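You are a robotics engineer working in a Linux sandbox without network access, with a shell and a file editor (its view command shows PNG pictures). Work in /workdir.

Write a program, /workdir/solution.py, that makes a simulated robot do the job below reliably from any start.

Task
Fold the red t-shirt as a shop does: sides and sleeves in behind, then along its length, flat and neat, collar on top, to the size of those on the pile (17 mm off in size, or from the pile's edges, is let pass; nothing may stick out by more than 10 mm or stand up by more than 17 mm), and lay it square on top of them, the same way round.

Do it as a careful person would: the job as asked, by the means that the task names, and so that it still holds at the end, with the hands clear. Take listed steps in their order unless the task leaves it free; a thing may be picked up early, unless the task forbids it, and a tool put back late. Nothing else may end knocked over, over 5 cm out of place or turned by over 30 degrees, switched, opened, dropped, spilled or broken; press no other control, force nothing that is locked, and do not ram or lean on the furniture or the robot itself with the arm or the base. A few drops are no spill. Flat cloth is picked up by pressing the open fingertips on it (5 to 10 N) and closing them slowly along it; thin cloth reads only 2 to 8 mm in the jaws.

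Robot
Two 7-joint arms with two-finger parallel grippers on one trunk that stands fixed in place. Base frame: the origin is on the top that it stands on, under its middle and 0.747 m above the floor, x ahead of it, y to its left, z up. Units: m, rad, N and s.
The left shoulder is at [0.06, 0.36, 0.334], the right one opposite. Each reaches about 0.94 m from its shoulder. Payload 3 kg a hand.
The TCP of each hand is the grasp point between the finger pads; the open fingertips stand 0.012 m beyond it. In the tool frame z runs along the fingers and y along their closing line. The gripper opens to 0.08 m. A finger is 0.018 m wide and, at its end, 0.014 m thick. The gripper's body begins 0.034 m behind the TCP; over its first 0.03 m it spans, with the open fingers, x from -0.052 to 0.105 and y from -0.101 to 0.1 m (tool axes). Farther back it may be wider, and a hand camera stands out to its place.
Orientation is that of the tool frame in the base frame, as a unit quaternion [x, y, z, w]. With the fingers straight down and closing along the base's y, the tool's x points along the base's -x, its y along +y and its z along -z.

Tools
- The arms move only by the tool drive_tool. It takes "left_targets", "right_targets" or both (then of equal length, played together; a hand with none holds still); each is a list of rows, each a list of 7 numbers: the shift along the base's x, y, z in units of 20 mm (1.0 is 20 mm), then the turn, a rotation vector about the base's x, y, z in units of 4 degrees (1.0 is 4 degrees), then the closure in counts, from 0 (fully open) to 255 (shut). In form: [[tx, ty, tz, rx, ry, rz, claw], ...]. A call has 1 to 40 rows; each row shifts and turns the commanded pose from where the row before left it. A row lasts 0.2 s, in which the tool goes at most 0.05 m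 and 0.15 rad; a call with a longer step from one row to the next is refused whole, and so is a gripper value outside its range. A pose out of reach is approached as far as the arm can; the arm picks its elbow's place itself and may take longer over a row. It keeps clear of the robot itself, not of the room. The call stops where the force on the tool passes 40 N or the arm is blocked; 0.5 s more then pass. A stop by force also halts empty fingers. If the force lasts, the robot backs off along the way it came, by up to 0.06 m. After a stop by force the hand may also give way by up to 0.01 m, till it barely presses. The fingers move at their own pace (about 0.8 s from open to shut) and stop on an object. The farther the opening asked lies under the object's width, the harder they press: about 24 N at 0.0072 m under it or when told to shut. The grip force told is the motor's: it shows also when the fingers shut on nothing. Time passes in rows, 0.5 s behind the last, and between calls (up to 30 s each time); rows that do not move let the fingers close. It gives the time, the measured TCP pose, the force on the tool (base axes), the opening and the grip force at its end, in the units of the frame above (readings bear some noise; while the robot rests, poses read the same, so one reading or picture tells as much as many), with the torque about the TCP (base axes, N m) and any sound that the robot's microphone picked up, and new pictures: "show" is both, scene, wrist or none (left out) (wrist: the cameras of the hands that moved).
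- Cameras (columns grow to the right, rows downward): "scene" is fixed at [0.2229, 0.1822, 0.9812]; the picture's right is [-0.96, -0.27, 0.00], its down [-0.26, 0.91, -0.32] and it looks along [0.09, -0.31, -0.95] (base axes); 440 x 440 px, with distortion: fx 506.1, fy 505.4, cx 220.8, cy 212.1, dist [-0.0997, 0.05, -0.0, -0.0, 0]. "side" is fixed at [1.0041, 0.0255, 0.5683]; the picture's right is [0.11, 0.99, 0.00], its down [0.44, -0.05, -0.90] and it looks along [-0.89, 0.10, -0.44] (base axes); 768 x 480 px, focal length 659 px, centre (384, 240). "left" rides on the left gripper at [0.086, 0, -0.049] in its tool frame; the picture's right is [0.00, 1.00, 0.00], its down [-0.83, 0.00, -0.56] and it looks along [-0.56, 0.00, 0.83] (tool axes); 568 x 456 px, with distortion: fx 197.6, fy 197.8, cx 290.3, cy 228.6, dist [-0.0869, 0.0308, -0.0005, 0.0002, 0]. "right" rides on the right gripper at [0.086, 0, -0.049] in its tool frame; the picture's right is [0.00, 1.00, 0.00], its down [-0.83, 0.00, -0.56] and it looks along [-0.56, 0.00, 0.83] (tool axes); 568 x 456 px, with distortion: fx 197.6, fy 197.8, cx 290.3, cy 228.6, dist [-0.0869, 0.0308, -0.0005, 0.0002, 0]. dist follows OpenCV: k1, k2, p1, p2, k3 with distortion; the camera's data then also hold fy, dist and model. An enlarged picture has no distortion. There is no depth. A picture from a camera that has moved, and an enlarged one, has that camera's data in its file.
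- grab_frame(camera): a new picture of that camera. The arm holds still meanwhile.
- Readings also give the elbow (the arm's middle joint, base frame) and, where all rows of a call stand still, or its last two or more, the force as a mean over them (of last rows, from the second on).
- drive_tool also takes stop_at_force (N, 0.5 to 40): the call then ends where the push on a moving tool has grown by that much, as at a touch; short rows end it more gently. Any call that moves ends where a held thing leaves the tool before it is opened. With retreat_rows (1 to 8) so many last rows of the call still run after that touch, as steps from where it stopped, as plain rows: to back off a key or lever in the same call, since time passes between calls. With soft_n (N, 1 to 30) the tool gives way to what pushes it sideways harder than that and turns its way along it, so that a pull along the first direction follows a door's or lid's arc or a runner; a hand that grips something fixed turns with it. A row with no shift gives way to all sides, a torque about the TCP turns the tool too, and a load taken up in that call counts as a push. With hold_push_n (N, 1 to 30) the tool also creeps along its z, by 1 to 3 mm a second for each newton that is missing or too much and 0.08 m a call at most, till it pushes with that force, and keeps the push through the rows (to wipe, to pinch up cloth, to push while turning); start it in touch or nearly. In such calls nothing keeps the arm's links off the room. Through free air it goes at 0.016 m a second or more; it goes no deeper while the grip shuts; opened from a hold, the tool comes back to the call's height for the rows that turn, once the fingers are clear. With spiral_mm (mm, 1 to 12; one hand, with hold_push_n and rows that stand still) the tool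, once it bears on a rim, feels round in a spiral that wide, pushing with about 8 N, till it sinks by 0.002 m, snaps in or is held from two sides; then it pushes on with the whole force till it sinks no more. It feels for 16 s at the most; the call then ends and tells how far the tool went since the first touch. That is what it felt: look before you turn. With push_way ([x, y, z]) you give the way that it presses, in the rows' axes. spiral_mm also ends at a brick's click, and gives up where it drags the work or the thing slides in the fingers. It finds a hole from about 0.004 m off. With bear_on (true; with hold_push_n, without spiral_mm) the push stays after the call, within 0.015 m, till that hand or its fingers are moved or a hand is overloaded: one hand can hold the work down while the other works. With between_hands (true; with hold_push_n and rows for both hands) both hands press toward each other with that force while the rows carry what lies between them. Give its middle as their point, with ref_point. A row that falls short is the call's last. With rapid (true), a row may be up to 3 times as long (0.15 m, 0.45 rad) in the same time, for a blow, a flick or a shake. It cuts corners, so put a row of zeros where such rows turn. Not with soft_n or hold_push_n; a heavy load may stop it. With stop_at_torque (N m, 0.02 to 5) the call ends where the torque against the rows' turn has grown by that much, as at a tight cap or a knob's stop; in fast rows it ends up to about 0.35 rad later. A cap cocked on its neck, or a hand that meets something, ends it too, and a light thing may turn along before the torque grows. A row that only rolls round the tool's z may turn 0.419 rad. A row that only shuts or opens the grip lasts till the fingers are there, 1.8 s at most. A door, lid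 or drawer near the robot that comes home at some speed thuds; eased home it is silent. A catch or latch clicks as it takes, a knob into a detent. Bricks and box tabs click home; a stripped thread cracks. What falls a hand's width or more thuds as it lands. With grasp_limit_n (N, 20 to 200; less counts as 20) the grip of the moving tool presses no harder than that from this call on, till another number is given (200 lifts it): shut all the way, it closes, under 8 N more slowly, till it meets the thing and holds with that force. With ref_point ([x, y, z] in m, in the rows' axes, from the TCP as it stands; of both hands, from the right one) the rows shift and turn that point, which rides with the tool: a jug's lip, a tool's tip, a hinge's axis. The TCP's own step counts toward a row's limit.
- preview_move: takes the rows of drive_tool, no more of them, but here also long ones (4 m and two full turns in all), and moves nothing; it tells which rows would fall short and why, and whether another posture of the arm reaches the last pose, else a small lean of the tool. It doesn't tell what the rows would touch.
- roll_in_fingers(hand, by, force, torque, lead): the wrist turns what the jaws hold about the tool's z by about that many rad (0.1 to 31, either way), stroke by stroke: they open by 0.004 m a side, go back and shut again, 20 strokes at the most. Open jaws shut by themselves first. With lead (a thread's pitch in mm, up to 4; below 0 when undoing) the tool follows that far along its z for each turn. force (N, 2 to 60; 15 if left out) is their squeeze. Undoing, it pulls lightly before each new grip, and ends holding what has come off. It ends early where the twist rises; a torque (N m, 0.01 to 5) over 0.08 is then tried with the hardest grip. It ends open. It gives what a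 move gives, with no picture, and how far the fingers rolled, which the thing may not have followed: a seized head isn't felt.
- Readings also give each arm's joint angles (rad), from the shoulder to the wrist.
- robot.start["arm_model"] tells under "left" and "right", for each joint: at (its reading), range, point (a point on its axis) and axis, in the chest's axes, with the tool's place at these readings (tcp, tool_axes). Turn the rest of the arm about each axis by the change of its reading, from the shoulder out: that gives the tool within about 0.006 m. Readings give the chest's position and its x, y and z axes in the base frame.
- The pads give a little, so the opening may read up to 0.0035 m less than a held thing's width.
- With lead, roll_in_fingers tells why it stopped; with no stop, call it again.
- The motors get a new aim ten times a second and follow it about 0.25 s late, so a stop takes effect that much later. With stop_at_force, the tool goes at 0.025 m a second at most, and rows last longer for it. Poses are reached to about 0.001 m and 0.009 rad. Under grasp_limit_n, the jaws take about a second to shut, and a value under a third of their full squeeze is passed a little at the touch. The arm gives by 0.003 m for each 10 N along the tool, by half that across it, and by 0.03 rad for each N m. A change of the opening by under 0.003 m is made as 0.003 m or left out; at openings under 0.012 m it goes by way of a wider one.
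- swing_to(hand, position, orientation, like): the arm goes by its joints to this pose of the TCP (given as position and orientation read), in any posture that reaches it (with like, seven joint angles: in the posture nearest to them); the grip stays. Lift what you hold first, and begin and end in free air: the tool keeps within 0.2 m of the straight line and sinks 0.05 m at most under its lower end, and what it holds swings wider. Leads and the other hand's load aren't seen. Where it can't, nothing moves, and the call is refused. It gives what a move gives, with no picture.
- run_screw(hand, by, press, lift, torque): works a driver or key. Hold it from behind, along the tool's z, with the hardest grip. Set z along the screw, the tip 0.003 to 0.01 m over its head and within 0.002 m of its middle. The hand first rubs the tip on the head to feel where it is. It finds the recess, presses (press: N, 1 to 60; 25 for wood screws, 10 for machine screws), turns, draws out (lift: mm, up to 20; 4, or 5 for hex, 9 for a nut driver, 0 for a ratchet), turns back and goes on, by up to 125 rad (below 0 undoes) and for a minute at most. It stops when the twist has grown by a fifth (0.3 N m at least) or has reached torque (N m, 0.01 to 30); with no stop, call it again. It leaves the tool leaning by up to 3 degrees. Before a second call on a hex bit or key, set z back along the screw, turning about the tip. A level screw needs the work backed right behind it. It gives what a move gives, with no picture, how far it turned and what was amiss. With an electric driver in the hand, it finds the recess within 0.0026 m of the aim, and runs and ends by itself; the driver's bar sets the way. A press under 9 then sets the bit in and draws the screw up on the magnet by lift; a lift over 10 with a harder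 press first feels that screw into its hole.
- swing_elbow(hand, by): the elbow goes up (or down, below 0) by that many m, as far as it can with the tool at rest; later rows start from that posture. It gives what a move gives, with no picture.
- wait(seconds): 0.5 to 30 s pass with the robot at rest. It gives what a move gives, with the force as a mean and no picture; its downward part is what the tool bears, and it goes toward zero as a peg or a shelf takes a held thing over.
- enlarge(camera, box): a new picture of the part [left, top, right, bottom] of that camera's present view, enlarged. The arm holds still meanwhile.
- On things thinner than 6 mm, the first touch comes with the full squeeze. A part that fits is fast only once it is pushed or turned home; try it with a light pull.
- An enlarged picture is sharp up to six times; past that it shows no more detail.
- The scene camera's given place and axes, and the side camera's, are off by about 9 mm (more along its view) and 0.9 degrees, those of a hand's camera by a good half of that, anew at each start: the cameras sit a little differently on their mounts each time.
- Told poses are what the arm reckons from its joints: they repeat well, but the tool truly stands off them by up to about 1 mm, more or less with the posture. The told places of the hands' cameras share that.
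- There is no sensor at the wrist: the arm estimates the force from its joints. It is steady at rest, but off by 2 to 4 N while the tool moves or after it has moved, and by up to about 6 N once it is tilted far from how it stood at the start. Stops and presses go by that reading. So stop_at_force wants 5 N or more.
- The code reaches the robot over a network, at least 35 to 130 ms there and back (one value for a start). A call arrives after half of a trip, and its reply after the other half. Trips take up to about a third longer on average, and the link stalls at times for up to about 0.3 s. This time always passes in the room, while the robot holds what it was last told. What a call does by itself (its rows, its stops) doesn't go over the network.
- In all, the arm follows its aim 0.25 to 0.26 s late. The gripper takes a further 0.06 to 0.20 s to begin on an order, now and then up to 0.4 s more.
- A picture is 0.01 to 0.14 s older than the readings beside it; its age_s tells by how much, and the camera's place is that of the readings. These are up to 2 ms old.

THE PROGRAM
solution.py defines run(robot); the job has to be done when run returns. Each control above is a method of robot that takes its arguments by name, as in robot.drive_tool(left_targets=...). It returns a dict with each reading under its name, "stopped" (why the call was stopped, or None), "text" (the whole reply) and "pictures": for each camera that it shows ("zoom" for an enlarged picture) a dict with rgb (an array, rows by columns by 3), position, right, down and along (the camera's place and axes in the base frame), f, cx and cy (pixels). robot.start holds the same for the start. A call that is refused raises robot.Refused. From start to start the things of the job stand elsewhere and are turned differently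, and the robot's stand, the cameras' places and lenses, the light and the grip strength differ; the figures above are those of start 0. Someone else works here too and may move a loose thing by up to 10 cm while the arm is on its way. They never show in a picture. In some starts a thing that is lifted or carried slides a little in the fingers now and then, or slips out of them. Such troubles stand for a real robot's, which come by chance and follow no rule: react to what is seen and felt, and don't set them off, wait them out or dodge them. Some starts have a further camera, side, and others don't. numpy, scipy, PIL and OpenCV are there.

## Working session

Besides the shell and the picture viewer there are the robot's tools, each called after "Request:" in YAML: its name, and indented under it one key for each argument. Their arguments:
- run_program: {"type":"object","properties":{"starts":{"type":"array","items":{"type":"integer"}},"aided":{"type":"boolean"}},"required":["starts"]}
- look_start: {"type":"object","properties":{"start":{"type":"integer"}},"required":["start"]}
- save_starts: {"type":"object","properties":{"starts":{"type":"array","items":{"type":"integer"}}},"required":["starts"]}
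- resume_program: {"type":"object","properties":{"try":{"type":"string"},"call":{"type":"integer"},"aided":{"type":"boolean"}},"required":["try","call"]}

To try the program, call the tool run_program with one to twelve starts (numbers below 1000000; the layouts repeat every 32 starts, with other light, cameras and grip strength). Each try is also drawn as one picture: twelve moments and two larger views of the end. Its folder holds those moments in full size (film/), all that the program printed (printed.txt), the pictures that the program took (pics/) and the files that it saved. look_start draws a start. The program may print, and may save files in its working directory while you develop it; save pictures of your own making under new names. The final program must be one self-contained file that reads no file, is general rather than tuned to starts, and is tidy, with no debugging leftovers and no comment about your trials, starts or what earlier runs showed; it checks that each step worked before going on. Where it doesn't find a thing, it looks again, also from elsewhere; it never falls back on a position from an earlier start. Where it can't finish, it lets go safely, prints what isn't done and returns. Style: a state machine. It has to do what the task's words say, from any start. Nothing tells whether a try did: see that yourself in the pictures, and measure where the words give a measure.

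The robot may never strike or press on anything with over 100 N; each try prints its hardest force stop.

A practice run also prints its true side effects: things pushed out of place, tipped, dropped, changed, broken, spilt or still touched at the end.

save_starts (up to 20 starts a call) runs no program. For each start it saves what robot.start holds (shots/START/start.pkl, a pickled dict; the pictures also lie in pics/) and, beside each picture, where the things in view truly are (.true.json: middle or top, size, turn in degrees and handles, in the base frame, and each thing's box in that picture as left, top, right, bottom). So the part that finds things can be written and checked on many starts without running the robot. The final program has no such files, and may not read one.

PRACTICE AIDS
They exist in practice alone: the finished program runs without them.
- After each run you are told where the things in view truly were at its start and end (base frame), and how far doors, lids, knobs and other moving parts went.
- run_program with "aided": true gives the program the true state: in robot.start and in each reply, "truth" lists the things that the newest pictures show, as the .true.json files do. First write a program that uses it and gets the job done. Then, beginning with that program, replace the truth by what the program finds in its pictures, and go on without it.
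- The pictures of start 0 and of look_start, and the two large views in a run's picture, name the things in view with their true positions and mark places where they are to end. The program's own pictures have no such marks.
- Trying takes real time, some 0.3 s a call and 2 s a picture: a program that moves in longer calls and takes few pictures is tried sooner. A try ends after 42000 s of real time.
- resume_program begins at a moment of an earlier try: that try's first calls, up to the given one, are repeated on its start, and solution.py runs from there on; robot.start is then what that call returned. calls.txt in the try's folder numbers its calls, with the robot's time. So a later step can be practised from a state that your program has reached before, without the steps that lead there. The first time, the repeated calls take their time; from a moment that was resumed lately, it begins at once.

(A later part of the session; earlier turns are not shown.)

```bash
cd /workdir/dev; cat m40_hands.py
```

```text
# ----------------------------------------------------------------------------------------------
# Handling cloth
# ----------------------------------------------------------------------------------------------

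HOVER, LIGHT_PUSH = 0.09, 0.002
# How far the pile stays behind a hand that draws it along.
LAG = 0.008
# How much of a folded shirt is taken between the fingers to carry it, and how far it then hangs down.
BITE, HANGING = 0.07, 0.19
WORK_AREA = ((-0.1, -0.75), (0.75, 0.75))
# Poses of the left hand for a wide view, as place, yaw and pitch; those of the right hand are opposite.
WIDE_VIEWS = (([0.375, 0.3, 0.49], 0, 22), ([0.33, 0.5, 0.47], 35, 10), ([0.36, 0.22, 0.49], -10, 0))


class Grip:
    """Where to pinch, along which heading the fingers close, and by how many degrees that may be off."""

    def __init__(self, place, closing, play=12, opening=0.03, lean=(0.0, 0.0)):
        self.place, self.closing, self.play = np.asarray(place, float), closing, play
        self.opening, self.lean = opening, lean


def part(ways, first, last=None):
    return {hand: w[first:last] for hand, w in ways.items()}


def tip_rise(pitch):
    """How high the middle of a pitched fingertip stands when its edge touches."""
    return 0.008 * abs(math.sin(math.radians(pitch)))


def excess(*amounts):
    """The sum of the squares of those amounts that are above zero, in square centimetres."""
    return sum(np.maximum(0, 100 * amount) ** 2 for amount in amounts)


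def mirrored(half):
    """The corners round a shape, from those along its left half."""
    return np.vstack([half, np.array(half)[::-1] * [1, -1, 1]])


def filled(corners):
    """Places all over the shape with these corners; further columns are blended along with them."""
    corners = np.array(corners, float)
    rim = np.vstack([np.linspace(a, b, int(norm((b - a)[:2]) / 0.08) + 1, endpoint=False)
                     for a, b in zip(corners, np.roll(corners, -1, axis=0))])
    middle = rim.mean(axis=0)
    return np.vstack([rim, (rim[::2] + middle) / 2, middle])


class Bench:
    """The robot at its table: looks, finds room, and pinches, carries and lets go of cloth."""

    def __init__(self, robot):
        self.robot, self.body = robot, Body(robot)
        self.table = self.pile = None
        self.camera_shifts = {hand: np.zeros(3) for hand in HANDS}

    def set_pile(self, pile):
        self.pile = self.body.pile = pile

    def level(self, place):
        """The height of what the shirt lies on at this place."""
        return self.pile.top if self.pile.beside(place) < 0 else self.table.height

    # Looking

    def picture(self, hand, data=None):
        picture = Picture(data or self.robot.grab_frame(camera=hand)["pictures"][hand])
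        picture.position += rotation(self.body.now[hand].pose) @ self.camera_shifts[hand]
        return picture

    def enlarged(self, hand, picture, points):
        pixels = np.clip(picture.project(points), 0, picture.size)
        box = np.r_[pixels.min(axis=0), pixels.max(axis=0)].astype(int)
        if (box[2:] - box[:2]).min() < 20:
            return picture
        return self.picture(hand, self.robot.enlarge(camera=hand, box=box.tolist())["pictures"]["zoom"])

    def go(self, ways):
        """Takes empty hands to these waypoints, one for each."""
        ways = {h: [w] for h, w in ways.items() if norm(self.body.now[h].pose[:3] - w.tip) > 0.01}
        if ways:
            self.check(self.body.begin(self.body.plan([ways])))

    def view(self, place, yaw, pitch):
        """Takes the left hand to this pose, and the right one opposite."""
        self.go({h: Way(np.multiply(place, [1, SIDE[h], 1]), yaw * SIDE[h], pitch, give=EXACT) for h in HANDS})

    def rest(self):
        """Takes the hands to where they see the table from the mast to its edge."""
        deep = np.interp(self.table.far, [0.52, 0.68], [0, 1])
        self.view(rest_place("left") + 0.08 * deep * UP, 0, 18 - 3 * deep)

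    def stand_aside(self, hand):
        self.go({hand: Way(np.array([0.31, 0.58 * SIDE[hand], 0.3]), 40 * SIDE[hand], 10, give=EXACT)})

    def look(self, thickness=0.005):
        """The outline of the red shirt on the table, seen by both hands."""
        height = self.table.height + thickness
        self.rest()
        for next_view in (*WIDE_VIEWS, None):
            pictures = {h: self.picture(h) for h in HANDS}
            rough = Outline(pictures.values(), is_red, height, self.table, Grid(*WORK_AREA, 0.005))
            if rough.area > 0.006:
                break
            if next_view is None:
                raise Lost("the red t-shirt is not in sight")
            self.view(*next_view)
        low, high = rough.points.min(axis=0) - 0.05, rough.points.max(axis=0) + 0.05
        corners = np.array([[x, y, height] for x in (low[0], high[0]) for y in (low[1], high[1])])
        pictures = [self.enlarged(h, p, corners) for h, p in pictures.items()]
        return Outline(pictures, is_red, height, self.table, Grid(low, high, 0.0015))

    def look_down(self, place, height, shifts=(0.0,)):
        """Close pictures of this place from above, with a hand shifted sideways by so much for each."""
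        hand = self.nearest_first(place)[0]
        bearing = heading(place - self.body.arms[hand].foot)
        plan = self.body.plan([{hand: [Way(at(Frame(place, yaw).place([0.063, shift]), height + 0.25), yaw, 18, give=EXACT)
                                       for shift in shifts]} for yaw in bearing + np.array([0, 30, -30, 70, -70])])
        corners = np.array([at(place + 0.2 * direction(a), height) for a in range(0, 360, 30)])
        pictures = []
        for i in range(len(shifts)):
            self.check(self.body.move(part(plan.ways, i, i + 1)) if i else self.body.begin(plan))
            pictures.append(self.enlarged(hand, self.picture(hand), corners))
        return pictures

    def look_at_pile(self, colour):
        """The outline of what lies on the pile."""
        middle, top = self.pile.middle, self.pile.top
        return Outline(self.look_down(middle, top), colour, top + 0.014, self.table, Grid(middle - 0.2, middle + 0.2, 0.0015))

    def unmoved(self, outline, hand, place):
        """Whether the hand's camera still sees the outline round this place."""
        grid = Grid(place[:2] - 0.08, place[:2] + 0.08, 0.002)
        picture = self.picture(hand)
        rgb, seen = grid.flatten(picture, outline.height)
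        seen &= picture.unhidden(np.dstack([grid.xy, np.full(grid.shape, outline.height)])) & outline.shows(grid.xy)
        inside = seen & (outline.grid.sample(outline.plain, grid.xy) > 0.012)
        outside = seen & (outline.depth(grid.xy) < -0.02)
        if not outside.any():
            return True
        red = is_red(*tones(rgb, outside))
        return (inside & ~red).sum() <= 0.15 * inside.sum() and (outside & red).sum() <= 0.15 * outside.sum()

    # Finding room

    def awkward(self, hand, xy, height):
        """A rough price for bringing the fingertips to these places."""
        arms = self.body.arms
        own, other, mast = (np.linalg.norm(xy - p, axis=-1) for p in (arms[hand].foot, arms[OTHER[hand]].foot, 0))
        passing = (xy[..., 0] - arms[hand].foot[0]) / own * norm(arms["left"].foot - arms["right"].foot)
        amounts = [np.interp(height, [0.1, 0.33], [0.235, 0.15]) - own, (own - 0.74) / 3, own - 0.86, 0.22 - other,
                   (0.16 - passing) * (own > 0.65),
                   np.interp(height, [0.1, 0.2], [0.16, 0.13]) - mast, (0.1 - self.pile.beside(xy)) * (height < 0.04)]
        return (excess(*amounts, *[xy @ normal + 0.12 - far for normal, far in self.body.walls])
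                + 0.05 * (height < 0.1) * excess(0.31 - own, 0.25 - mast))

    def crowded(self, xy, margin=0.0, overhang=0.0):
        """A rough price for laying cloth at these places."""
        return excess(0.015 + margin - overhang - self.table.inset(xy),
                      *[0.03 + margin + xy @ outward - far for outward, far in self.table.sides],
                      2 * (0.015 + margin - self.pile.beside(xy)),
                      2 * (0.07 + margin - np.linalg.norm(xy, axis=-1)),
                      1.5 * (margin - beside_plates(xy)))

    def sites(self, angles, cloth, hands, price=None, count=3):
        """The frames that leave the most room, the best one first.

        In the frame's own axes, cloth lists the corners with the overhang allowed there, and hands lists
        each hand's places with their heights. price adds to that, by origin and angle.
        """
        origins = Grid((0.0, -0.5), (0.68, 0.5), 0.0125).xy.reshape(-1, 2)
        angles, cloth = np.array(angles, float), filled(cloth)
        cloth[-1, 2] = -0.07  # with its middle near the edge, cloth slides off the table
        prices = np.zeros((len(angles), len(origins)))
        for row, angle in zip(prices, angles):
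            turn = Frame((0, 0), angle)
            row += 0.5 * self.crowded(origins[:, None] + turn.place(cloth[:, :2]), overhang=cloth[:, 2]).sum(axis=1)
            good = row < row.min() + 150
            row[good] += price(origins[good], angle) if price else 0
            for hand, places in hands.items():
                places = np.array(places, float)
                row[good] += self.awkward(hand, origins[good, None] + turn.place(places[:, :2]), places[:, 2]).sum(axis=1)
            row[~good] = np.inf
        found, dearest = [], 2 * prices.min() + 30
        while len(found) < count and prices.min() < dearest:
            i, j = np.unravel_index(prices.argmin(), prices.shape)
            found.append(Frame(origins[j], angles[i]))
            prices[np.ix_(np.abs(wrap(angles - angles[i])) < 12, np.linalg.norm(origins - origins[j], axis=1) < 0.03)] = np.inf
        return found

    def routes(self, shifts, cloth=None):
        """For each of these shifts of the pile, a price for drawing it there and the shift at which the route bends."""
        rim = self.pile.frame.place(packet_pattern()[::4])
        bends = shifts[:, None] * [[0.5, 0.5], [1, 0], [0, 1], [1, 0.4], [0.4, 1]]
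        plate_gap, prices = min(beside_plates(rim).min() - 0.003, 0.01), 0
        for stop in (bends / 3, 2 * bends / 3, bends, *(bends + share * (shifts[:, None] - bends) for share in (0.3, 0.6, 1))):
            rims = rim + stop[:, :, None]
            prices += excess(plate_gap - beside_plates(rims), 0.07 - np.linalg.norm(rims, axis=-1),
                             -0.03 - self.table.inset(rims), cloth.depth(rims) + 0.02 if cloth else 0).max(axis=-1)
        prices = 20 * prices + 30 * (np.linalg.norm(bends, axis=-1) + np.linalg.norm(shifts[:, None] - bends, axis=-1))
        return prices.min(axis=1), bends[np.arange(len(shifts)), prices.argmin(axis=1)]

    def open_place(self, hand):
        """The middle of the free part of the table."""
        ring = [[*(0.15 * direction(a)), 0] for a in range(0, 360, 45)]
        return self.sites([0], ring, {hand: [[0, 0, 0]]},
                          lambda origins, _: 20 * np.linalg.norm(origins - [0.32, 0], axis=1), 1)[0].origin

    # Moving

    @staticmethod
    def check(stopped):
        if stopped:
            raise Trouble(f"a move was stopped: {stopped}")

    def pinching(self, grips, carry, level=None):
        """The ways to take these grips, carry them along these waypoints and let go: one for each turn of the hands."""
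        level, choices = self.table.height if level is None else level, []
        for hand, grip in grips.items():
            bearing = heading(grip.place - self.body.arms[hand].foot)
            end = next(way.tip for way in reversed(carry[hand]) if way.tip is not None)
            leave = [Way(claw=claw_for(grip.opening)), Way(end + 0.03 * UP),
                     Way(end + 0.05 * UP + 0.06 * unit(rest_place(hand) - end), give=FREE)]
            choices.append([[Way(at(grip.place, level + HOVER), bearing + turn, give=(grip.play, 20, 0), lean=grip.lean),
                             Way(at(grip.place, level + 0.03)), Way(at(grip.place, level), claw=claw_for(grip.opening))]
                            + carry[hand] + leave
                            for turn in sorted((wrap(grip.closing + k - bearing) for k in (90, -90)), key=abs)])
        return [dict(zip(grips, ways)) for ways in itertools.product(*choices)]

    def folding(self, spans, closing, thickness, opening=0.028):
        """The ways to fold with both hands. Each span is a place to pinch and the place to lay it on."""
        def apart(start):
            outward = start - spans[:, 0].mean(axis=0)
            return np.interp(norm(outward), [0.06, 0.13], [22, 0]) * unit(outward)

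        def arc(start, end):
            middle, level = (start + end) / 2, self.table.height + 0.008
            ways = [Way(at(middle + (start - middle) * math.cos(a), level + 0.75 * norm(start - middle) * math.sin(a)),
                        speed=0.15) for a in np.radians([45, 90, 135])]
            ways[1].give, ways[1].lean = (15, 20, 20), apart(start)
            return ways + [Way(at(end, self.table.height + thickness), give=(15, 20, 12),
                               lean=20 * unit(end - start) + apart(start), speed=0.12)]

        orders = sorted((dict(zip(HANDS, np.array(order))) for order in (spans, spans[::-1])),
                        key=lambda order: sum(self.awkward(h, span, 0).sum() - 20 * SIDE[h] * span[0, 1]
                                              for h, span in order.items()))
        return [ways for order in orders for ways in self.pinching(
            {h: Grip(span[0], closing, 15, opening, apart(span[0])) for h, span in order.items()},
            {h: arc(*span) for h, span in order.items()})]

    def sliding(self, places, frame, goal):
        """The ways to slide cloth from one frame to another with both hands, on two of these places of its own."""
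        turn, middle = wrap(goal.angle - frame.angle), places.mean(axis=0)
        steps = int(abs(turn) // 15) + 1
        paths = np.array([frame.toward(goal, share, middle).place(places) for share in np.linspace(0, 1, steps + 1)])
        left, right = ((self.awkward(h, paths, 0) + excess(0.035 - self.table.inset(paths))).max(axis=0) for h in HANDS)
        apart = paths[:, :, None] - paths[:, None]
        prices = left[:, None] + right + (0.3 * excess(0.24 - np.linalg.norm(apart, axis=-1))
                                          + 0.02 * excess(0.15 - apart[..., 1])).max(axis=0)
        options = []
        for pair in zip(*np.unravel_index(np.argsort(prices, axis=None)[:9:4], prices.shape)):
            options += self.pinching(
                {h: Grip(paths[0, i], heading(paths[:, i].mean(axis=0) - self.body.arms[h].foot) + 90 - turn / 2, 60, 0.02)
                 for h, i in zip(HANDS, pair)},
                {h: [Way(at(place, self.table.height), spin=turn / steps, speed=0.1) for place in paths[1:, i]]
                 for h, i in zip(HANDS, pair)})
        return options

    def laying(self, frame, level, pile, hands=HANDS):
        """The ways to lift a folded shirt by its fold and lay it on a pile, collar end first.

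        The pinches reach in as far as the sleeves, so that the side folds don't swing open as it hangs.
        """
        goal, hang = pile.frame, pile.top + HANGING
        turn = wrap(goal.angle - frame.angle)
        halfway = Frame((frame.place([0.08, 0]) + goal.place([0.225, 0])) / 2, frame.angle + turn / 2)
        halfway.origin[0] = max(halfway.origin[0], 0.3)
        steps = [(frame, 0.04, level + 0.1, 0, 15), (frame, 0.08, hang + 0.03, 0, 25),
                 (halfway, 0, hang + 0.04, turn / 2, 30), (goal, 0.225, hang + 0.03, turn / 2, 35),
                 (goal, 0.215, hang, 0, 35), (goal, 0.12, hang - 0.095, 0, 30), (goal, BITE - 0.024, pile.top + 0.014, 0, 12)]
        grips, ways = {}, {}
        for hand in hands:
            side = SIDE[hand] * np.sign(goal.axes[1, 1]) * (len(hands) - 1)
            grips[hand] = Grip(frame.place([BITE / 2 - 0.004, 0.05 * side]), frame.angle, 3 + 9 * abs(side),
                               BITE + 0.008, 15 * side * frame.axes[1])
            ways[hand] = [Way(at(site.place([along, 0.05 * side]), height), give=(10 * abs(side), 12, roll), spin=spin,
                              lean=20 * side * site.axes[1], speed=0.15, rows=3) for site, along, height, spin, roll in steps]
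        return self.pinching(grips, ways, level)

    def dragging(self, legs):
        """The ways to draw the pile through these shifts, by a hand on its top."""
        places, top = self.pile.middle + np.array(legs), self.pile.top
        return [ways for hand in self.nearest_first(places[0]) for ways in self.pinching(
            {hand: Grip(self.pile.middle, heading(places[0] - self.body.arms[hand].foot) + 90, 60, 0.075)},
            {hand: [Way(at(place, top), speed=0.08) for place in places]}, top)]

    def patting(self, own, opening):
        """The ways to press on the top of the pile at this place of its own, with the fingers across it."""
        place = self.pile.frame.place(own)
        return [ways for hand in self.nearest_first(place) for ways in self.pinching(
            {hand: Grip(place, self.pile.frame.angle + 90, 10, opening)}, {hand: [Way(at(place, self.pile.top))]}, self.pile.top)]

    def nearest_first(self, place):
        return sorted(HANDS, key=lambda hand: norm(place - self.body.arms[hand].foot))

    def cost(self, options, enough=14.0, pile=None):
        """The cost of the easiest of these moves with the pile standing so; infinite where there is no way."""
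        self.body.pile = pile or self.pile
        try:
            return self.body.plan(options, enough).cost
        except NoWay:
            return math.inf
        finally:
            self.body.pile = self.pile

    def holds(self, hand):
        return self.body.now[hand].claw == SHUT and self.body.opening(hand) > 0.0008

    def yielded(self, hand):
        """How far the fingertips stand above the place that they are told."""
        return self.body.tip(hand)[2] - self.body.now[hand].pose[2]

    def press(self, ways, thickness):
        """Goes gently down toward these waypoints till the fingertips bear on cloth of at most this thickness.

        The push is felt by how far the arm gives. Gives the places to tell the hands for a light push.
        """
        body = self.body
        floors = {h: w.tip + tip_rise(w.pitch) * UP for h, w in ways.items()}
        self.check(body.move({h: [Way(floors[h] + (thickness + left) * UP, claw=w.claw, speed=speed)
                                  for left, speed in ((0.024, 0.15), (0.009, 0.04), (0.004, 0.013))] for h, w in ways.items()}))
        unloaded, free = {h: np.clip(self.yielded(h), -0.004, 0.001) for h in ways}, body.last

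        def bears(hand):
            force = body.last[hand + "_ft_force"][2] - free[hand + "_ft_force"][2]
            return self.yielded(hand) - unloaded[hand] > (0.0008 if force > 2 else 0.0016)

        while True:
            steps = {h: [Way(body.now[h].pose[:3] - 0.0025 * UP)] for h in ways if not bears(h)}
            if not steps:
                return {h: at(floors[h], body.tip(h)[2] - unloaded[h] - LIGHT_PUSH) for h in ways}
            if any(body.tip(h)[2] < floors[h][2] - 0.012 for h in steps):
                raise Trouble("the fingertips found nothing to bear on")
            self.check(body.move(steps))

    def touch(self, plan, outline, thickness):
        """Sets the fingertips on the cloth as planned, unless it has been moved. Gives the places for a light push."""
        self.check(self.body.begin(plan))
        if outline and not all(self.unmoved(outline, hand, w[2].tip) for hand, w in plan.ways.items()):
            raise Trouble("the t-shirt is no longer where it was seen")
        return self.press({h: w[2] for h, w in plan.ways.items()}, thickness)

    def pinch(self, plan, outline, thickness):
        """Takes the grips of a plan. Gives the rest of the plan."""
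        body, tips = self.body, self.touch(plan, outline, thickness)
        for _ in range(4):
            openings = np.arange(max(map(body.opening, tips)), 0.012, -0.006)
            stopped = body.move({h: [Way(tip, claw=claw_for(opening)) for opening in openings]
                                 + [Way(tip, claw=SHUT), Way(tip + 0.011 * UP)] for h, tip in tips.items()})
            # Cloth that buckles between the closing fingers may be told as lost.
            if not stopped or "left the tool" not in stopped:
                break
        self.check(stopped)
        if not all(self.holds(hand) for hand in plan.ways):
            raise Trouble("a pinch took no cloth")
        return part(plan.ways, 3)

    def push(self, plan, outline, thickness, deeper=0.0):
        """Slides what is under the open fingertips along a plan."""
        self.check(self.body.move({
            h: [Way(at(w.tip, tip[2] - deeper), w.yaw, speed=w.speed) for w in plan.ways[h][2:-3]]
            + [Way(w.tip + (tip[2] - plan.ways[h][2].tip[2]) * UP, w.yaw, w.pitch, w.roll, EXACT) for w in plan.ways[h][-2:]]
            for h, tip in self.touch(plan, outline, thickness).items()}))

    def drag(self, shift, thickness, cloth=None):
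        """Draws the pile along by this shift, round the outline of cloth on the table."""
        bend = self.routes(shift[None], cloth)[1][0]
        self.stand_aside(self.nearest_first(self.pile.middle + bend)[1])
        self.push(self.body.plan(self.dragging((bend, shift + LAG * unit(shift - bend)))), None, thickness, LIGHT_PUSH)
        self.set_pile(self.pile.moved(shift))

    def carry(self, ways):
        """Carries the pinched cloth along the rest of a plan and lets go of it."""
        self.check(self.body.move(part(ways, 0, -3)))
        if not all(self.holds(hand) for hand in ways):
            raise Trouble("the cloth slipped out of the fingers")
        self.check(self.try_moves(part(ways, -3, last) for last in (None, -1, -2)))

    def try_moves(self, moves):
        """Makes the first of these moves that there is room for."""
        for ways in moves:
            try:
                return self.body.move(ways)
            except NoWay:
                continue
        return None

    def let_go(self):
        """Puts down on the table whatever is held, opens the hands and lifts them clear."""
        body, level = self.body, self.table.height
        holding = [h for h in HANDS if self.holds(h)]
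        if holding and max(body.tip(h)[2] for h in holding) > level + 0.05:
            middle = np.mean([body.tip(h) for h in holding], axis=0)
            shift = at(self.open_place(holding[0]) - middle[:2], 0)
            self.try_moves({h: [Way(body.tip(h) + share * shift, give=FREE),
                                Way(at(body.tip(h) + share * shift, level + height), give=FREE)] for h in holding}
                           for height in (0.05, 0.1) for share in (1.0, 0.7, 0.4))
        body.move({h: [Way(claw=claw_for(0.04))] for h in HANDS})
        for hand in sorted(HANDS, key=lambda h: -body.tip(h)[2]):
            tip = body.tip(hand)
            if tip[2] < level + 0.15:
                outward = at(unit(tip[:2] - body.arms[hand].foot), 0)
                self.try_moves({hand: [Way(tip + 0.02 * UP), Way(at(tip + shift, level + 0.18), give=FREE)]}
                               for shift in (0 * UP, 0.05 * outward, np.array([0.1, 0, 0]), -0.08 * outward))
```

```bash
cd /workdir/dev; sed -n 1,300p m50_job.py
```

```text
# ----------------------------------------------------------------------------------------------
# The job, as a state machine: each state does one step and gives the state that follows.
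# ----------------------------------------------------------------------------------------------

# The size to fold to: the shirt loses some length and gains some width on its way to the pile.
FOLDED, TOLERANCE = np.array([0.235, 0.181]), 0.017
WIDTH, SIDE_DRIFT, LENGTH_DRIFT = FOLDED[1] - 0.007, 0.008, -0.003
# The middle of the room that the spread shirt takes, and its radius.
WORK_MIDDLE, WORK_RADIUS = np.array([0.3, 0.0]), 0.26
PILE_SHIFTS = Grid((-0.26, -0.46), (0.33, 0.47), 0.02).xy.reshape(-1, 2).round(3)
MOST_STEPS, MOST_TROUBLES = 150, 12


def cheapest(choices, cost, enough):
    """The lowest cost and its choice; the search ends at one that is low enough."""
    best = (math.inf, None)
    for choice in choices:
        best = min(best, (cost(choice), choice), key=lambda pair: pair[0])
        if best[0] < enough:
            break
    return best


def scattered(shifts, prices, count):
    """So many of the shifts, by price, with no two close together."""
    prices = prices.copy()
    for _ in range(count):
        shift = shifts[prices.argmin()]
        prices[np.linalg.norm(shifts - shift, axis=1) < 0.045] = np.inf
        yield shift


class Job:
    def __init__(self, robot):
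        self.bench = Bench(robot)
        self.body = self.bench.body
        self.outline = self.frame = self.goal = self.home = self.shift = None
        self.released, self.edges, self.creases = {}, {}, {}
        self.hem_lays = self.slides = 0
        self.resume = self.survey
        self.undone = "the t-shirt is not folded"

    def run(self):
        state, troubles = self.resume, 0
        for _ in range(MOST_STEPS):
            try:
                state = state()
            except Trouble as trouble:
                print(f"{state.__name__}: {trouble}")
                troubles += 1
                if isinstance(trouble, Lost) or troubles == MOST_TROUBLES:
                    break
                if isinstance(trouble, Untidy):
                    self.resume, self.undone = self.make_room, "the t-shirt is not folded"
                state = self.recover
            if state is None:
                return
        self.give_up()

    def recover(self):
        self.bench.let_go()
        return self.resume

    def give_up(self):
        try:
            self.bench.let_go()
            if self.home is not None:
                self.return_pile()
        except Trouble as trouble:
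            print(f"clearing up: {trouble}")
        print(f"Not done: {self.undone}.")

    # Getting to know the place

    def survey(self):
        """Finds the table's edge and the pile from high up."""
        bench, body = self.bench, self.body
        balls = np.vstack([body.arms[h].balls(np.array(body.robot.start[h + "_joint angles"])) for h in HANDS])
        for view in WIDE_VIEWS:
            bench.view(*view)
            pictures = [bench.picture(h) for h in HANDS]
            if bench.table is None:
                table = bench.table = Table(pictures)
                # The room beyond the edge counts as free only where the arms stood in it at the start.
                open_ahead = (np.tile(BALL_RADII, 2) - table.inset(balls)).max() > 0.03
                behind = max(-table.normal @ arm.foot for arm in body.arms.values())
                body.walls = [(table.normal, table.far + (0.35 if open_ahead else 0.0)), (-table.normal, behind + 0.28)]
            try:
                bench.set_pile(Pile(pictures, bench.table))
            except Trouble:
                continue
            self.resume = self.gauge
            return self.gauge
        raise Lost("the pile is not in sight")

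    def gauge(self):
        """Touches a bare spot of the table with each hand, and sets its camera right by the fingertips."""
        bench, body = self.bench, self.body
        cloth = bench.look(0.02).points[::40]
        ring = [[*(0.1 * direction(a)), 0] for a in range(0, 360, 45)]
        heights = []
        for hand in HANDS:
            def price(origins, _):
                gaps = np.linalg.norm(origins[:, None] - cloth, axis=2).min(axis=1)
                return excess(0.12 - gaps) + 10 * np.linalg.norm(origins - [0.4, 0.1 * SIDE[hand]], axis=1)

            spot = bench.sites([0], ring, {hand: [[0, 0, 0]]}, price, 1)[0].origin
            plan = body.plan([{hand: [Way(at(spot, HOVER), heading(spot - body.arms[hand].foot), give=(30, 10, 0), claw=0),
                                      Way(at(spot, 0.012)), Way(at(spot, -0.025), speed=0.01), Way(at(spot, HOVER))]}])
            bench.check(body.begin(plan) or body.move(part(plan.ways, 0, 2)))
            self.set_camera(hand)
            if not body.move(part(plan.ways, 2, 3), stop_at_force=6):
                raise Trouble("the table top was not felt")
            heights.append(body.tip(hand)[2] - tip_rise(body.now[hand].pose[4]))
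            bench.check(body.move(part(plan.ways, 3)))
            bench.rest()
        body.table = bench.table.height = float(np.mean(heights))
        return self.make_room

    def set_camera(self, hand):
        pose = self.body.now[hand].pose
        around = pose[:3] + np.array([[x, y, 0] for x in (-0.03, 0.025) for y in (-0.07, 0.07)]) @ rotation(pose).T
        self.bench.camera_shifts[hand] += camera_shift(self.bench.enlarged(hand, self.bench.picture(hand), around), pose)

    def make_room(self):
        """Draws the pile aside if it stands where the shirt has to be spread."""
        bench, pile = self.bench, self.bench.pile
        self.resume = self.make_room
        if pile.beside(WORK_MIDDLE) > WORK_RADIUS:
            return self.inspect
        outline = bench.look()
        hand = bench.nearest_first(pile.middle)[0]
        prices, bends = bench.routes(PILE_SHIFTS, outline)
        prices += (excess(WORK_RADIUS + 0.07 - pile.beside(WORK_MIDDLE - PILE_SHIFTS))
                   + 3 * bench.awkward(hand, pile.middle + PILE_SHIFTS, pile.top)
                   + excess(0.13 - bench.table.inset(pile.middle + PILE_SHIFTS)))
        self.shift_pile(PILE_SHIFTS[prices.argmin()], 0.025, outline)
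        return self.inspect

    def shift_pile(self, shift, thickness, cloth=None):
        """Draws the pile along and looks where it has got to."""
        bench = self.bench
        self.home = bench.pile.middle if self.home is None else self.home
        bench.drag(shift, thickness, cloth)
        seen = bench.look_at_pile(lambda *tone: is_red(*tone) & (cloth is None) | is_blue(*tone))
        if seen.area < 0.02:
            raise Trouble("the pile is not in sight")
        off = seen.middle - bench.pile.middle
        bench.set_pile(bench.pile.moved(off))
        if norm(off) > 0.03:
            raise Trouble("the pile has not come all the way")

    # Spreading the shirt out

    def inspect(self):
        """Looks at the unfolded shirt and chooses the next step."""
        self.resume, self.edges, self.slides = self.inspect, {}, 0
        outline = self.outline = self.bench.look()
        points = pattern()
        frame = self.frame = outline.fit(points)
        agreement = outline.agreement(frame.place(points), 0.012)

        def covers(half):
            places = frame.place(np.vstack([half, np.multiply(half, [1, -1])]))
            return ((outline.depth(places) > 0) | ~outline.shows(places)).all()

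        if self.bench.pile.beside(outline.points).min() < -0.02:
            return self.gather
        if not (agreement[points[:, 0] < 0.12].mean() > 0.7 and abs(frame.scale[1] - 1) < 0.1
                and abs(wrap(frame.angle)) < 60 and covers([[0.03, 0.12], [0.1, 0.12], [0.17, 0.12]])):
            return self.spread if self.far_corners() else self.draw_out
        if self.hem_lays and outline.printed > 0.0015:
            return self.turn_round
        if self.hem_lays and covers([[0.39, 0.06], [0.36, 0.15]]) and (covers([[0.325, 0.225]]) or self.hem_lays > 2):
            self.frame = Frame(frame.origin, frame.angle)
            return self.fold_side
        return self.lay_by_hem if self.hem_lays < 4 else self.draw_out

    def far_corners(self):
        """The two corners farthest apart, the left one first, other than the two that were held last."""
        hull = cv2.convexHull(self.outline.points.astype(np.float32))[:, 0]
        pairs = [(a, b) for a, b in itertools.permutations(hull, 2) if a[1] > b[1] + 0.1 and norm(a - b) > 0.41]
        if len(self.released) == 2:
            pairs = [p for p in pairs if max(norm(c - self.released[h]) for h, c in zip(HANDS, p)) > 0.15]
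        return max(pairs, key=lambda p: norm(p[0] - p[1]), default=None)

    def handle(self, plan, thickness):
        self.released, self.hem_lays = {}, 0
        self.bench.carry(self.bench.pinch(plan, self.outline, thickness))
        self.released = {hand: ways[-3].tip[:2] for hand, ways in plan.ways.items()}

    def lead_corner(self):
        """The corner to draw the shirt out by, and the hand for it: opposite the one held last, if there is any."""
        if len(self.released) == 1:
            (hand, place), = self.released.items()
            return self.outline.farthest(place), OTHER[hand]
        return self.outline.farthest(self.outline.middle), "right"

    def gather(self):
        """Brings the shirt to the free part of the table as a heap."""
        bench, floor = self.bench, self.bench.table.height
        level, lift = floor, 0.06 if bench.pile.beside(self.outline.points).min() > 0 else 0.35
        if bench.pile.beside(self.outline.points).max() < 0.09:
            self.outline, level = bench.look_at_pile(is_red), bench.pile.top
        outline = self.outline
        inner = outline.points[outline.depth(outline.points) > 0.5 * outline.depths[outline.mask].max()][::10]
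        places = {h: inner[np.argmin(bench.awkward(h, inner, level) - 30 * outline.depth(inner)
                                     + excess(0.04 - bench.table.inset(inner)))] for h in HANDS}
        hand = min(HANDS, key=lambda h: bench.awkward(h, places[h], level) - SIDE[h] * places[h][1])
        place, goal = places[hand], bench.open_place(hand)
        bench.stand_aside(OTHER[hand])
        self.handle(self.body.plan(bench.pinching(
            {hand: Grip(place, heading(place - self.body.arms[hand].foot) + 90, 60, 0.05)},
            {hand: [Way(at(place, level + lift)), Way(at(goal, level + lift), give=FREE), Way(at(goal, floor + 0.04))]},
            level)), 0.03)
        self.released = {}
        return self.inspect

    def draw_out(self):
        """Lifts the shirt by one corner and lays it down at full length, which shows the corner opposite."""
        return self.draw(*self.lead_corner())

    def turn_round(self):
        """Draws the shirt out with its sides changed over, so that it comes to lie on its other face next time."""
        own = self.frame.own(self.outline.points)
        return self.draw(self.outline.points[np.argmax(own[:, 1] + 0.1 * own[:, 0])], "right")

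    def draw(self, corner, hand):
        bench, level = self.bench, self.bench.table.height
        place, outward = self.outline.tip(corner, 0.012)
        if bench.awkward(hand, place, 0) + bench.crowded(place, 0.01) > 6:
            return self.gather
        bench.stand_aside(OTHER[hand])
        cloth = mirrored([[0, 0.07, 0], [0.12, 0.11, 0.02], [0.3, 0.1, 0.03], [0.52, 0.02, 0]])
        hands = {hand: [[-0.03, 0, 0.53], [0.45, 0, 0.07], [0.52, 0, 0]], OTHER[hand]: [[0, 0, 0]]}
        across = 90 * SIDE[hand]
        options = []
        for site in bench.sites(across + np.arange(-45, 46, 5), cloth, hands, lambda origins, angle: (
                ((angle - across) / 30) ** 2 + 0.1 * excess(-SIDE[hand] * origins[:, 1] - 0.22)
                + 10 * np.linalg.norm(origins + 0.26 * direction(angle) - [0.33, 0], axis=1)), 4):
            ways = [Way(at((place + self.outline.middle) / 2, level + 0.2), give=FREE),
                    Way(at(site.place([-0.03, 0]), level + 0.53), give=FREE), Way(rows=2),
                    Way(at(site.place([0.08, 0]), level + 0.42), give=FREE),
                    Way(at(site.place([0.45, 0]), level + 0.07), give=FREE),
                    Way(at(site.place([0.52, 0]), level + 0.02), give=FREE)]
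            options += bench.pinching({hand: Grip(place, outward + 90, 12, 0.032)}, {hand: ways})
        try:
            plan = self.body.plan(options)
        except NoWay:
            return self.gather
        self.handle(plan, 0.008)
        return self.inspect

    def spread(self):
        """Hangs the shirt between two corners and lays it down away from the robot."""
        bench, level = self.bench, self.bench.table.height
        grips = {h: Grip(*self.outline.tip(corner, 0.016), 45, 0.036) for h, corner in zip(HANDS, self.far_corners())}
        apart = norm(grips["left"].place - grips["right"].place)
        half = np.clip(0.44, apart + 0.005, apart + 0.05) / 2
        cloth = mirrored([[0, 0.16, 0], [0.15, 0.17, 0], [0.33, 0.22, 0.11]])
        hands = {h: [[-0.04, SIDE[h] * half, 0.35], [0.3, SIDE[h] * half, 0.02], [0, SIDE[h] * 0.15, 0]] for h in HANDS}
        options = []
        for site in bench.sites(range(-30, 31, 5), cloth, hands, lambda origins, angle: (
                (angle / 15) ** 2 + 20 * np.linalg.norm(origins - [0.16, 0], axis=1))):
            room = min(bench.table.inset(site.place([0, side * half])) for side in (1, -1))
            end = min(0.33, (room - 0.04) / (site.axes[0] @ bench.table.normal))
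            ways = {h: [Way(at(site.place([0.12, SIDE[h] * half]), level + 0.37), give=FREE),
                        Way(at(site.place([-0.04, SIDE[h] * half]), level + 0.37), give=FREE, speed=0.2), Way(rows=2),
                        Way(at(site.place([0.07, SIDE[h] * half]), level + 0.28), give=FREE),
                        Way(at(site.place([end, SIDE[h] * half]), level + 0.37 - end), give=FREE),
                        Way(at(site.place([end, SIDE[h] * half]), level + 0.02))] for h in HANDS}
            options += bench.pinching(grips, ways)
        try:
            plan = self.body.plan(options, 25)
        except NoWay:
            return self.draw_out
        self.handle(plan, 0.008)
        return self.inspect

    def lay_by_hem(self):
        """Hangs the shirt from its hem, so that the collar falls open, and lays it down toward the robot.

        It is first dabbed on its other face, which leaves the sleeves curled upward instead of under.
        """
        bench, level, frame = self.bench, self.bench.table.height, self.frame
        own = frame.own(self.outline.points)
        corners = [frame.place(own[np.argmax(side * own[:, 1] - own[:, 0])] + [0.01, -0.013 * side]) for side in (1, -1)]
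        angle = heading(corners[0] - corners[1]) - 90
        grips = {h: Grip(corner, angle + 30 * SIDE[h], 35) for h, corner in zip(HANDS, corners)}
        half = norm(corners[0] - corners[1]) / 2
        cloth = mirrored([[0, BODY, 0], [0.25, BODY, 0.02], [*SLEEVE_TIP, 0.03], [0.42, 0.09, 0.1]])
        hands = {h: [[0.01, SIDE[h] * half, 0.02], [0.46, SIDE[h] * half, 0.45]] for h in HANDS}
        path = [(0.2, 0.25), (0.24, 0.45), (0.33, 0.36), (0.46, 0.22), (0.46, 0.45), (0.46, 0.45), (0.36, 0.36),
                (0.06, 0.06), (0.01, 0.012)]

        def price(origins, turn):
            sleeves = origins[:, None] + Frame((0, 0), turn).place(SLEEVE_TIP * [[1, 1], [1, -1]])
            return (turn / 20) ** 2 + np.minimum(excess(0.05 - bench.table.inset(sleeves)), 12).sum(axis=1)
```

```bash
cd /workdir/dev; sed -n 301,600p m50_job.py
```

```text
        options = []
        for site in bench.sites(range(-40, 41, 5), cloth, hands, price, 4):
            ways = {h: [Way(at(site.place([along, SIDE[h] * half]), level + height), give=(15, 40, 30))
                        for along, height in path] for h in HANDS}
            for first, *_ in ways.values():
                first.spin = wrap(site.angle - angle)
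            options += bench.pinching(grips, ways)
        lays = self.hem_lays + 1
        self.handle(self.body.plan(options, 25), 0.002)
        self.hem_lays = lays
        return self.inspect

    # Folding

    def shape(self):
        return pattern(self.edges.get(-1, -1.0), self.edges.get(1, 1.0))

    def check_folds(self):
        """Finds the shirt as it should lie by now, measures its side folds and chooses the next fold."""
        self.resume = self.check_folds
        outline = self.outline = self.bench.look()
        fitted = outline.fit(self.shape(), self.frame.angle + np.arange(-60, 61, 4))
        frame = self.frame = Frame(fitted.origin, fitted.angle)
        if outline.agreement(frame.place(self.shape()), 0.015).mean() < 0.5:
            raise Untidy("the t-shirt has lost its shape")
        for side, wanted in self.edges.items():
            edge = outline.edge(frame, 1, side, 0.02, 0.39)
            self.creases[side] = np.poly1d(np.polyfit(*edge.T, 1) if len(edge) > 25 else [wanted])
            if (np.abs(edge[:, 1] - wanted) > 0.025).any():
                raise Untidy("a side fold is not straight")
        return self.fold_side if len(self.edges) < 2 else self.fold_length

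    def side_spans(self, side):
        """Where to pinch the hem and the sleeve of one side, and where to lay them, in the shirt's own axes."""
        own, spans = self.frame.own(self.outline.points) * [1, side], []
        sleeve = SLEEVE_TIP
        if self.outline.shows(self.frame.place([SLEEVE_TIP * [1, side]]))[0]:
            sleeve = own[np.argmax(own[:, 1] - 0.3 * np.abs(own[:, 0] - SLEEVE_TIP[0]))]
        for place in (own[np.argmax(own[:, 1] - own[:, 0])] + [0.012, -0.009], sleeve + [-0.003, -0.012]):
            crease = side * self.creases[-side](place[0]) + WIDTH if self.edges else WIDTH / 2
            spans.append([place, [place[0], 2 * (crease + SIDE_DRIFT) - place[1]]])
        return np.array(spans) * [1, side]

    def fold_side(self):
        """Folds a side in over the back, sleeve and all."""
        self.resume = self.check_folds
        spans = {side: self.side_spans(side) for side in (1, -1) if side not in self.edges}
        side = min(spans, key=lambda s: self.fold_price(self.frame.place(spans[s])))
        plan = self.plan_fold(spans[side], 90, 0.014)
        if plan is None:
            return self.slide
        self.handle(plan, 0.002)
        self.edges[side], self.slides = spans[side][..., 1].mean() - side * SIDE_DRIFT, 0
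        return self.check_folds

    def fold_length(self):
        """Folds the upper half back over the lower one, so that the collar comes to lie on top."""
        own = self.frame.own(self.outline.points)
        middle = (self.creases[1] + self.creases[-1]) / 2
        shoulders = []
        for side in (1, -1):
            place = np.array([SHOULDER, self.creases[side](SHOULDER) - side * 0.017])
            if self.outline.shows(self.frame.place([place + [0.01, 0]]))[0]:
                place[0] = own[np.abs(own[:, 1] - place[1]) < 0.002, 0].max()
            shoulders.append(place)
        crease = np.mean(shoulders, axis=0)[0] + LENGTH - SHOULDER - FOLDED[0]
        spans = []
        for along, across in shoulders - np.array([0.007, 0]):
            landing = 2 * (crease + LENGTH_DRIFT) - along
            spans.append([[along, across], [landing, across + middle(landing) - middle(along)]])
        plan = self.plan_fold(np.array(spans), 0, 0.022)
        if plan is None:
            return self.slide
        self.handle(plan, 0.006)
        self.frame = Frame(self.frame.place([crease, middle(crease)]), self.frame.angle + 180)
        self.shift, self.slides = None, 0
        return self.measure_pile

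    def fold_price(self, spans):
        """A rough price for a fold with these spans; leading axes are kept."""
        prices = []
        for left, right in itertools.permutations(np.moveaxis(spans, -3, 0)):
            prices.append(self.bench.awkward("left", left, 0) + self.bench.awkward("right", right, 0)
                          + 0.05 * excess(right[..., 1] - left[..., 1] + 0.15 - 0.6 * np.linalg.norm(left - right, axis=-1)))
        return np.min(np.sum(prices, axis=-1), axis=0) + 4 * excess(0.03 - self.bench.table.inset(spans[..., 0, :])).sum(axis=-1)

    def plan_fold(self, spans, closing, thickness):
        """The plan for a fold. Where there is no room for it, gives None and sets the goal to slide the shirt to."""
        bench, frame, cloth = self.bench, self.frame, self.shape()[::10]
        middle = cloth.mean(axis=0)

        def options(site):
            return bench.folding(site.place(spans), site.angle + closing, thickness)

        def cost(site):
            return bench.cost(options(site), 25) if bench.table.inset(site.place(spans[:, 0])).min() > 0.012 else math.inf

        def price(origins, angle):
            turn = Frame((0, 0), angle)
            shifts = origins + turn.place(middle) - frame.place(middle)
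            halfway = Frame(frame.place(middle), (angle + frame.angle) / 2).place(cloth - middle) + shifts[:, None] / 2
            return (self.fold_price(origins[:, None, None] + turn.place(spans)) + ((angle - frame.angle) / 40) ** 2
                    + 0.02 * excess(np.linalg.norm(shifts, axis=1)) + 0.3 * bench.crowded(halfway, -0.01, 0.15).sum(axis=1))

        here = cost(frame)
        if here > 50 and self.slides < 4:
            overhangs = [0.0 if np.sign(across) in self.edges else 0.4 * abs(across) for across in cloth[:, 1]]
            there, self.goal = cheapest(bench.sites(frame.angle + np.arange(-108, 109, 6), np.c_[cloth, overhangs], {}, price, 10),
                                        cost, 25)
            if there < 0.6 * here:
                return None
        return self.body.plan(options(frame) if here < math.inf else [], 25)

    def slide(self):
        """Slides the flat shirt toward where there is room for the next step."""
        bench = self.bench
        places = self.frame.own(self.outline.grid.xy[::16, ::16].reshape(-1, 2))
        places = places[(self.outline.depth(self.frame.place(places)) > 0.025) & (places[:, 0] < 0.38)]
        middle = places.mean(axis=0)
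        goals = [self.frame.toward(self.goal, share, middle) for share in (1.0, 0.6, 0.35)]
        goal = cheapest(goals, lambda site: bench.cost(bench.sliding(places, self.frame, site), 20), 60)[1] or self.goal
        bench.push(self.body.plan(bench.sliding(places, self.frame, goal), 20), self.outline, 0.002 + 0.005 * len(self.edges))
        self.frame = goal
        self.slides += 1
        return self.resume

    # Laying the shirt on the pile

    def measure_pile(self):
        """Measures the pile from close above, and finds how far it has to come for both hands to reach over it."""
        bench, pile = self.bench, self.bench.pile
        self.resume = self.measure_pile
        bench.rest()
        first, second, above = bench.look_down(pile.middle, pile.top, (-0.05, 0.05, 0.0))
        pile.measure_height(first, second, bench.table)
        pile.measure([above], bench.table)
        self.shift = self.pile_shift() if self.shift is None else np.zeros(2)
        return self.check_packet

    def pile_shift(self):
        bench, pile = self.bench, self.bench.pile

        def cost(shift):
            stand = pile.moved(shift)
            return bench.cost(bench.laying(stand.frame, stand.top + 0.05, stand), pile=stand) + 8 * shift.any()

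        prices = bench.routes(PILE_SHIFTS)[0]
        for hand in HANDS:
            across = SIDE[hand] * np.sign(pile.frame.axes[1, 1]) * 0.05
            for along, height in ((0.03, 0.08), (0.225, 0.26)):
                prices += bench.awkward(hand, pile.frame.place([along, across]) + PILE_SHIFTS, height)
        shift = cheapest([np.zeros(2), *scattered(PILE_SHIFTS, prices, 8)], cost, 30)[1]
        return np.zeros(2) if shift is None else shift

    def check_packet(self):
        """Measures the folded shirt on the table and chooses what has to be moved before it can go on the pile."""
        bench = self.bench
        self.resume = self.check_packet
        outline = self.outline = bench.look(0.012)
        cloth = packet_pattern(FOLDED)
        fitted = outline.fit(cloth, self.frame.angle + np.arange(-40, 41, 4))
        self.frame = Frame(fitted.origin, fitted.angle)
        if np.abs(np.ptp(self.frame.own(outline.points), axis=0) - FOLDED).max() > 0.022 or outline.printed < 0.001:
            raise Untidy("the folded t-shirt has not got the size of the others, with its front on top")
        self.undone = "the folded t-shirt does not lie on the pile"
        stands, cloth = [bench.pile.moved(leg) for leg in (bench.routes(self.shift[None])[1][0], self.shift)], cloth[::10]

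        def in_the_way(xy):
            return sum(excess(0.025 - stand.beside(xy)).sum(axis=-1) for stand in stands) * self.shift.any()

        def price(origins, angle):
            return ((wrap(angle - bench.pile.frame.angle) / 25) ** 2
                    + 3 * in_the_way(origins[:, None] + Frame((0, 0), angle).place(cloth))
                    + 20 * np.linalg.norm(origins + 0.11 * direction(angle) - [0.35, 0], axis=1))

        def cost(site):
            if in_the_way(site.place(cloth)) > 4:
                return math.inf
            return bench.cost(bench.laying(site, bench.table.height, stands[1]), 25, stands[1])

        here = cost(self.frame)
        if here > 60 and self.slides < 3:
            grips = {h: [[0.03, SIDE[h] * np.sign(bench.pile.frame.axes[1, 1]) * 0.05, 0]] for h in HANDS}
            sites = bench.sites(self.frame.angle + np.arange(-70, 71, 5), np.c_[cloth, 0 * cloth[:, 0]], grips, price)
            there, goal = cheapest(sites, cost, 45)
            if there <= 0.7 * here:
                self.goal = goal or sites[0]
                return self.slide
        return self.fetch_pile if self.shift.any() and here < math.inf else self.carry

    def fetch_pile(self):
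        """Draws the pile to where both hands reach over it."""
        self.resume = self.measure_pile
        self.shift_pile(self.shift, 0.008, self.outline)
        return self.measure_pile

    def carry(self):
        """Lays the folded shirt on the pile: with both hands, which keeps it flatter, or else with one."""
        bench, level = self.bench, self.bench.table.height
        try:
            plan = self.body.plan(bench.laying(self.frame, level, bench.pile), 25)
        except NoWay:
            hand = bench.nearest_first(bench.pile.middle)[0]
            bench.stand_aside(OTHER[hand])
            plan = self.body.plan(bench.laying(self.frame, level, bench.pile, [hand]))
        ways = bench.pinch(plan, self.outline, 0.012)
        self.resume = self.check_pile
        bench.carry(ways)
        return self.pat

    def pat(self):
        """Presses the fold flat, and smooths the front by opening the fingers on it."""
        bench = self.bench
        bench.rest()
        for own, first, last in (([0.15, 0], 0.025, 0.06), ([0.085, 0], 0.025, 0.06),
                                 ([0.028, 0.04], 0.05, 0.05), ([0.028, -0.04], 0.05, 0.05)):
            try:
                plan = self.body.plan(bench.patting(own, first), 40)
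            except NoWay:
                continue
            (hand, tip), = bench.touch(plan, None, 0.012).items()
            bench.check(self.body.move({hand: [Way(tip, claw=claw_for(opening)) for opening in np.arange(first, last + 0.001, 0.007)]
                                        + plan.ways[hand][1::-1]}))
        return self.check_pile

    def check_pile(self):
        """Compares the edges of the shirt with those of the pile under it."""
        bench, pile = self.bench, self.bench.pile
        self.resume = self.check_pile
        outline = self.outline = bench.look_at_pile(is_red)
        if outline.area < 0.02:
            raise Untidy("the t-shirt does not lie on the pile")
        own = pile.frame.own(outline.points) - [pile.size[0] / 2, 0]
        beyond = np.array([-own.min(axis=0), own.max(axis=0)]) - pile.size / 2
        print(f"edges beyond those of the pile, in mm: {np.round(1000 * beyond.T).astype(int).tolist()}")
        if max(np.abs(beyond).max(), np.abs(beyond.sum(axis=0)).max()) > TOLERANCE:
            raise Untidy("the t-shirt does not lie square on the pile")
        self.undone, self.resume = "the pile is not back in its place", self.finish
        return self.finish

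    def return_pile(self):
        """Draws the pile back to where it stood."""
        self.bench.rest()
        if norm(self.home - self.bench.pile.middle) > 0.02:
            self.shift_pile(self.home - self.bench.pile.middle, 0.016)
        self.home = None
        return self.finish

    def finish(self):
        if self.home is not None:
            return self.return_pile
        self.bench.rest()
        print("Done: the red t-shirt lies folded on the pile.")
        return None


def run(robot):
    Job(robot).run()
```

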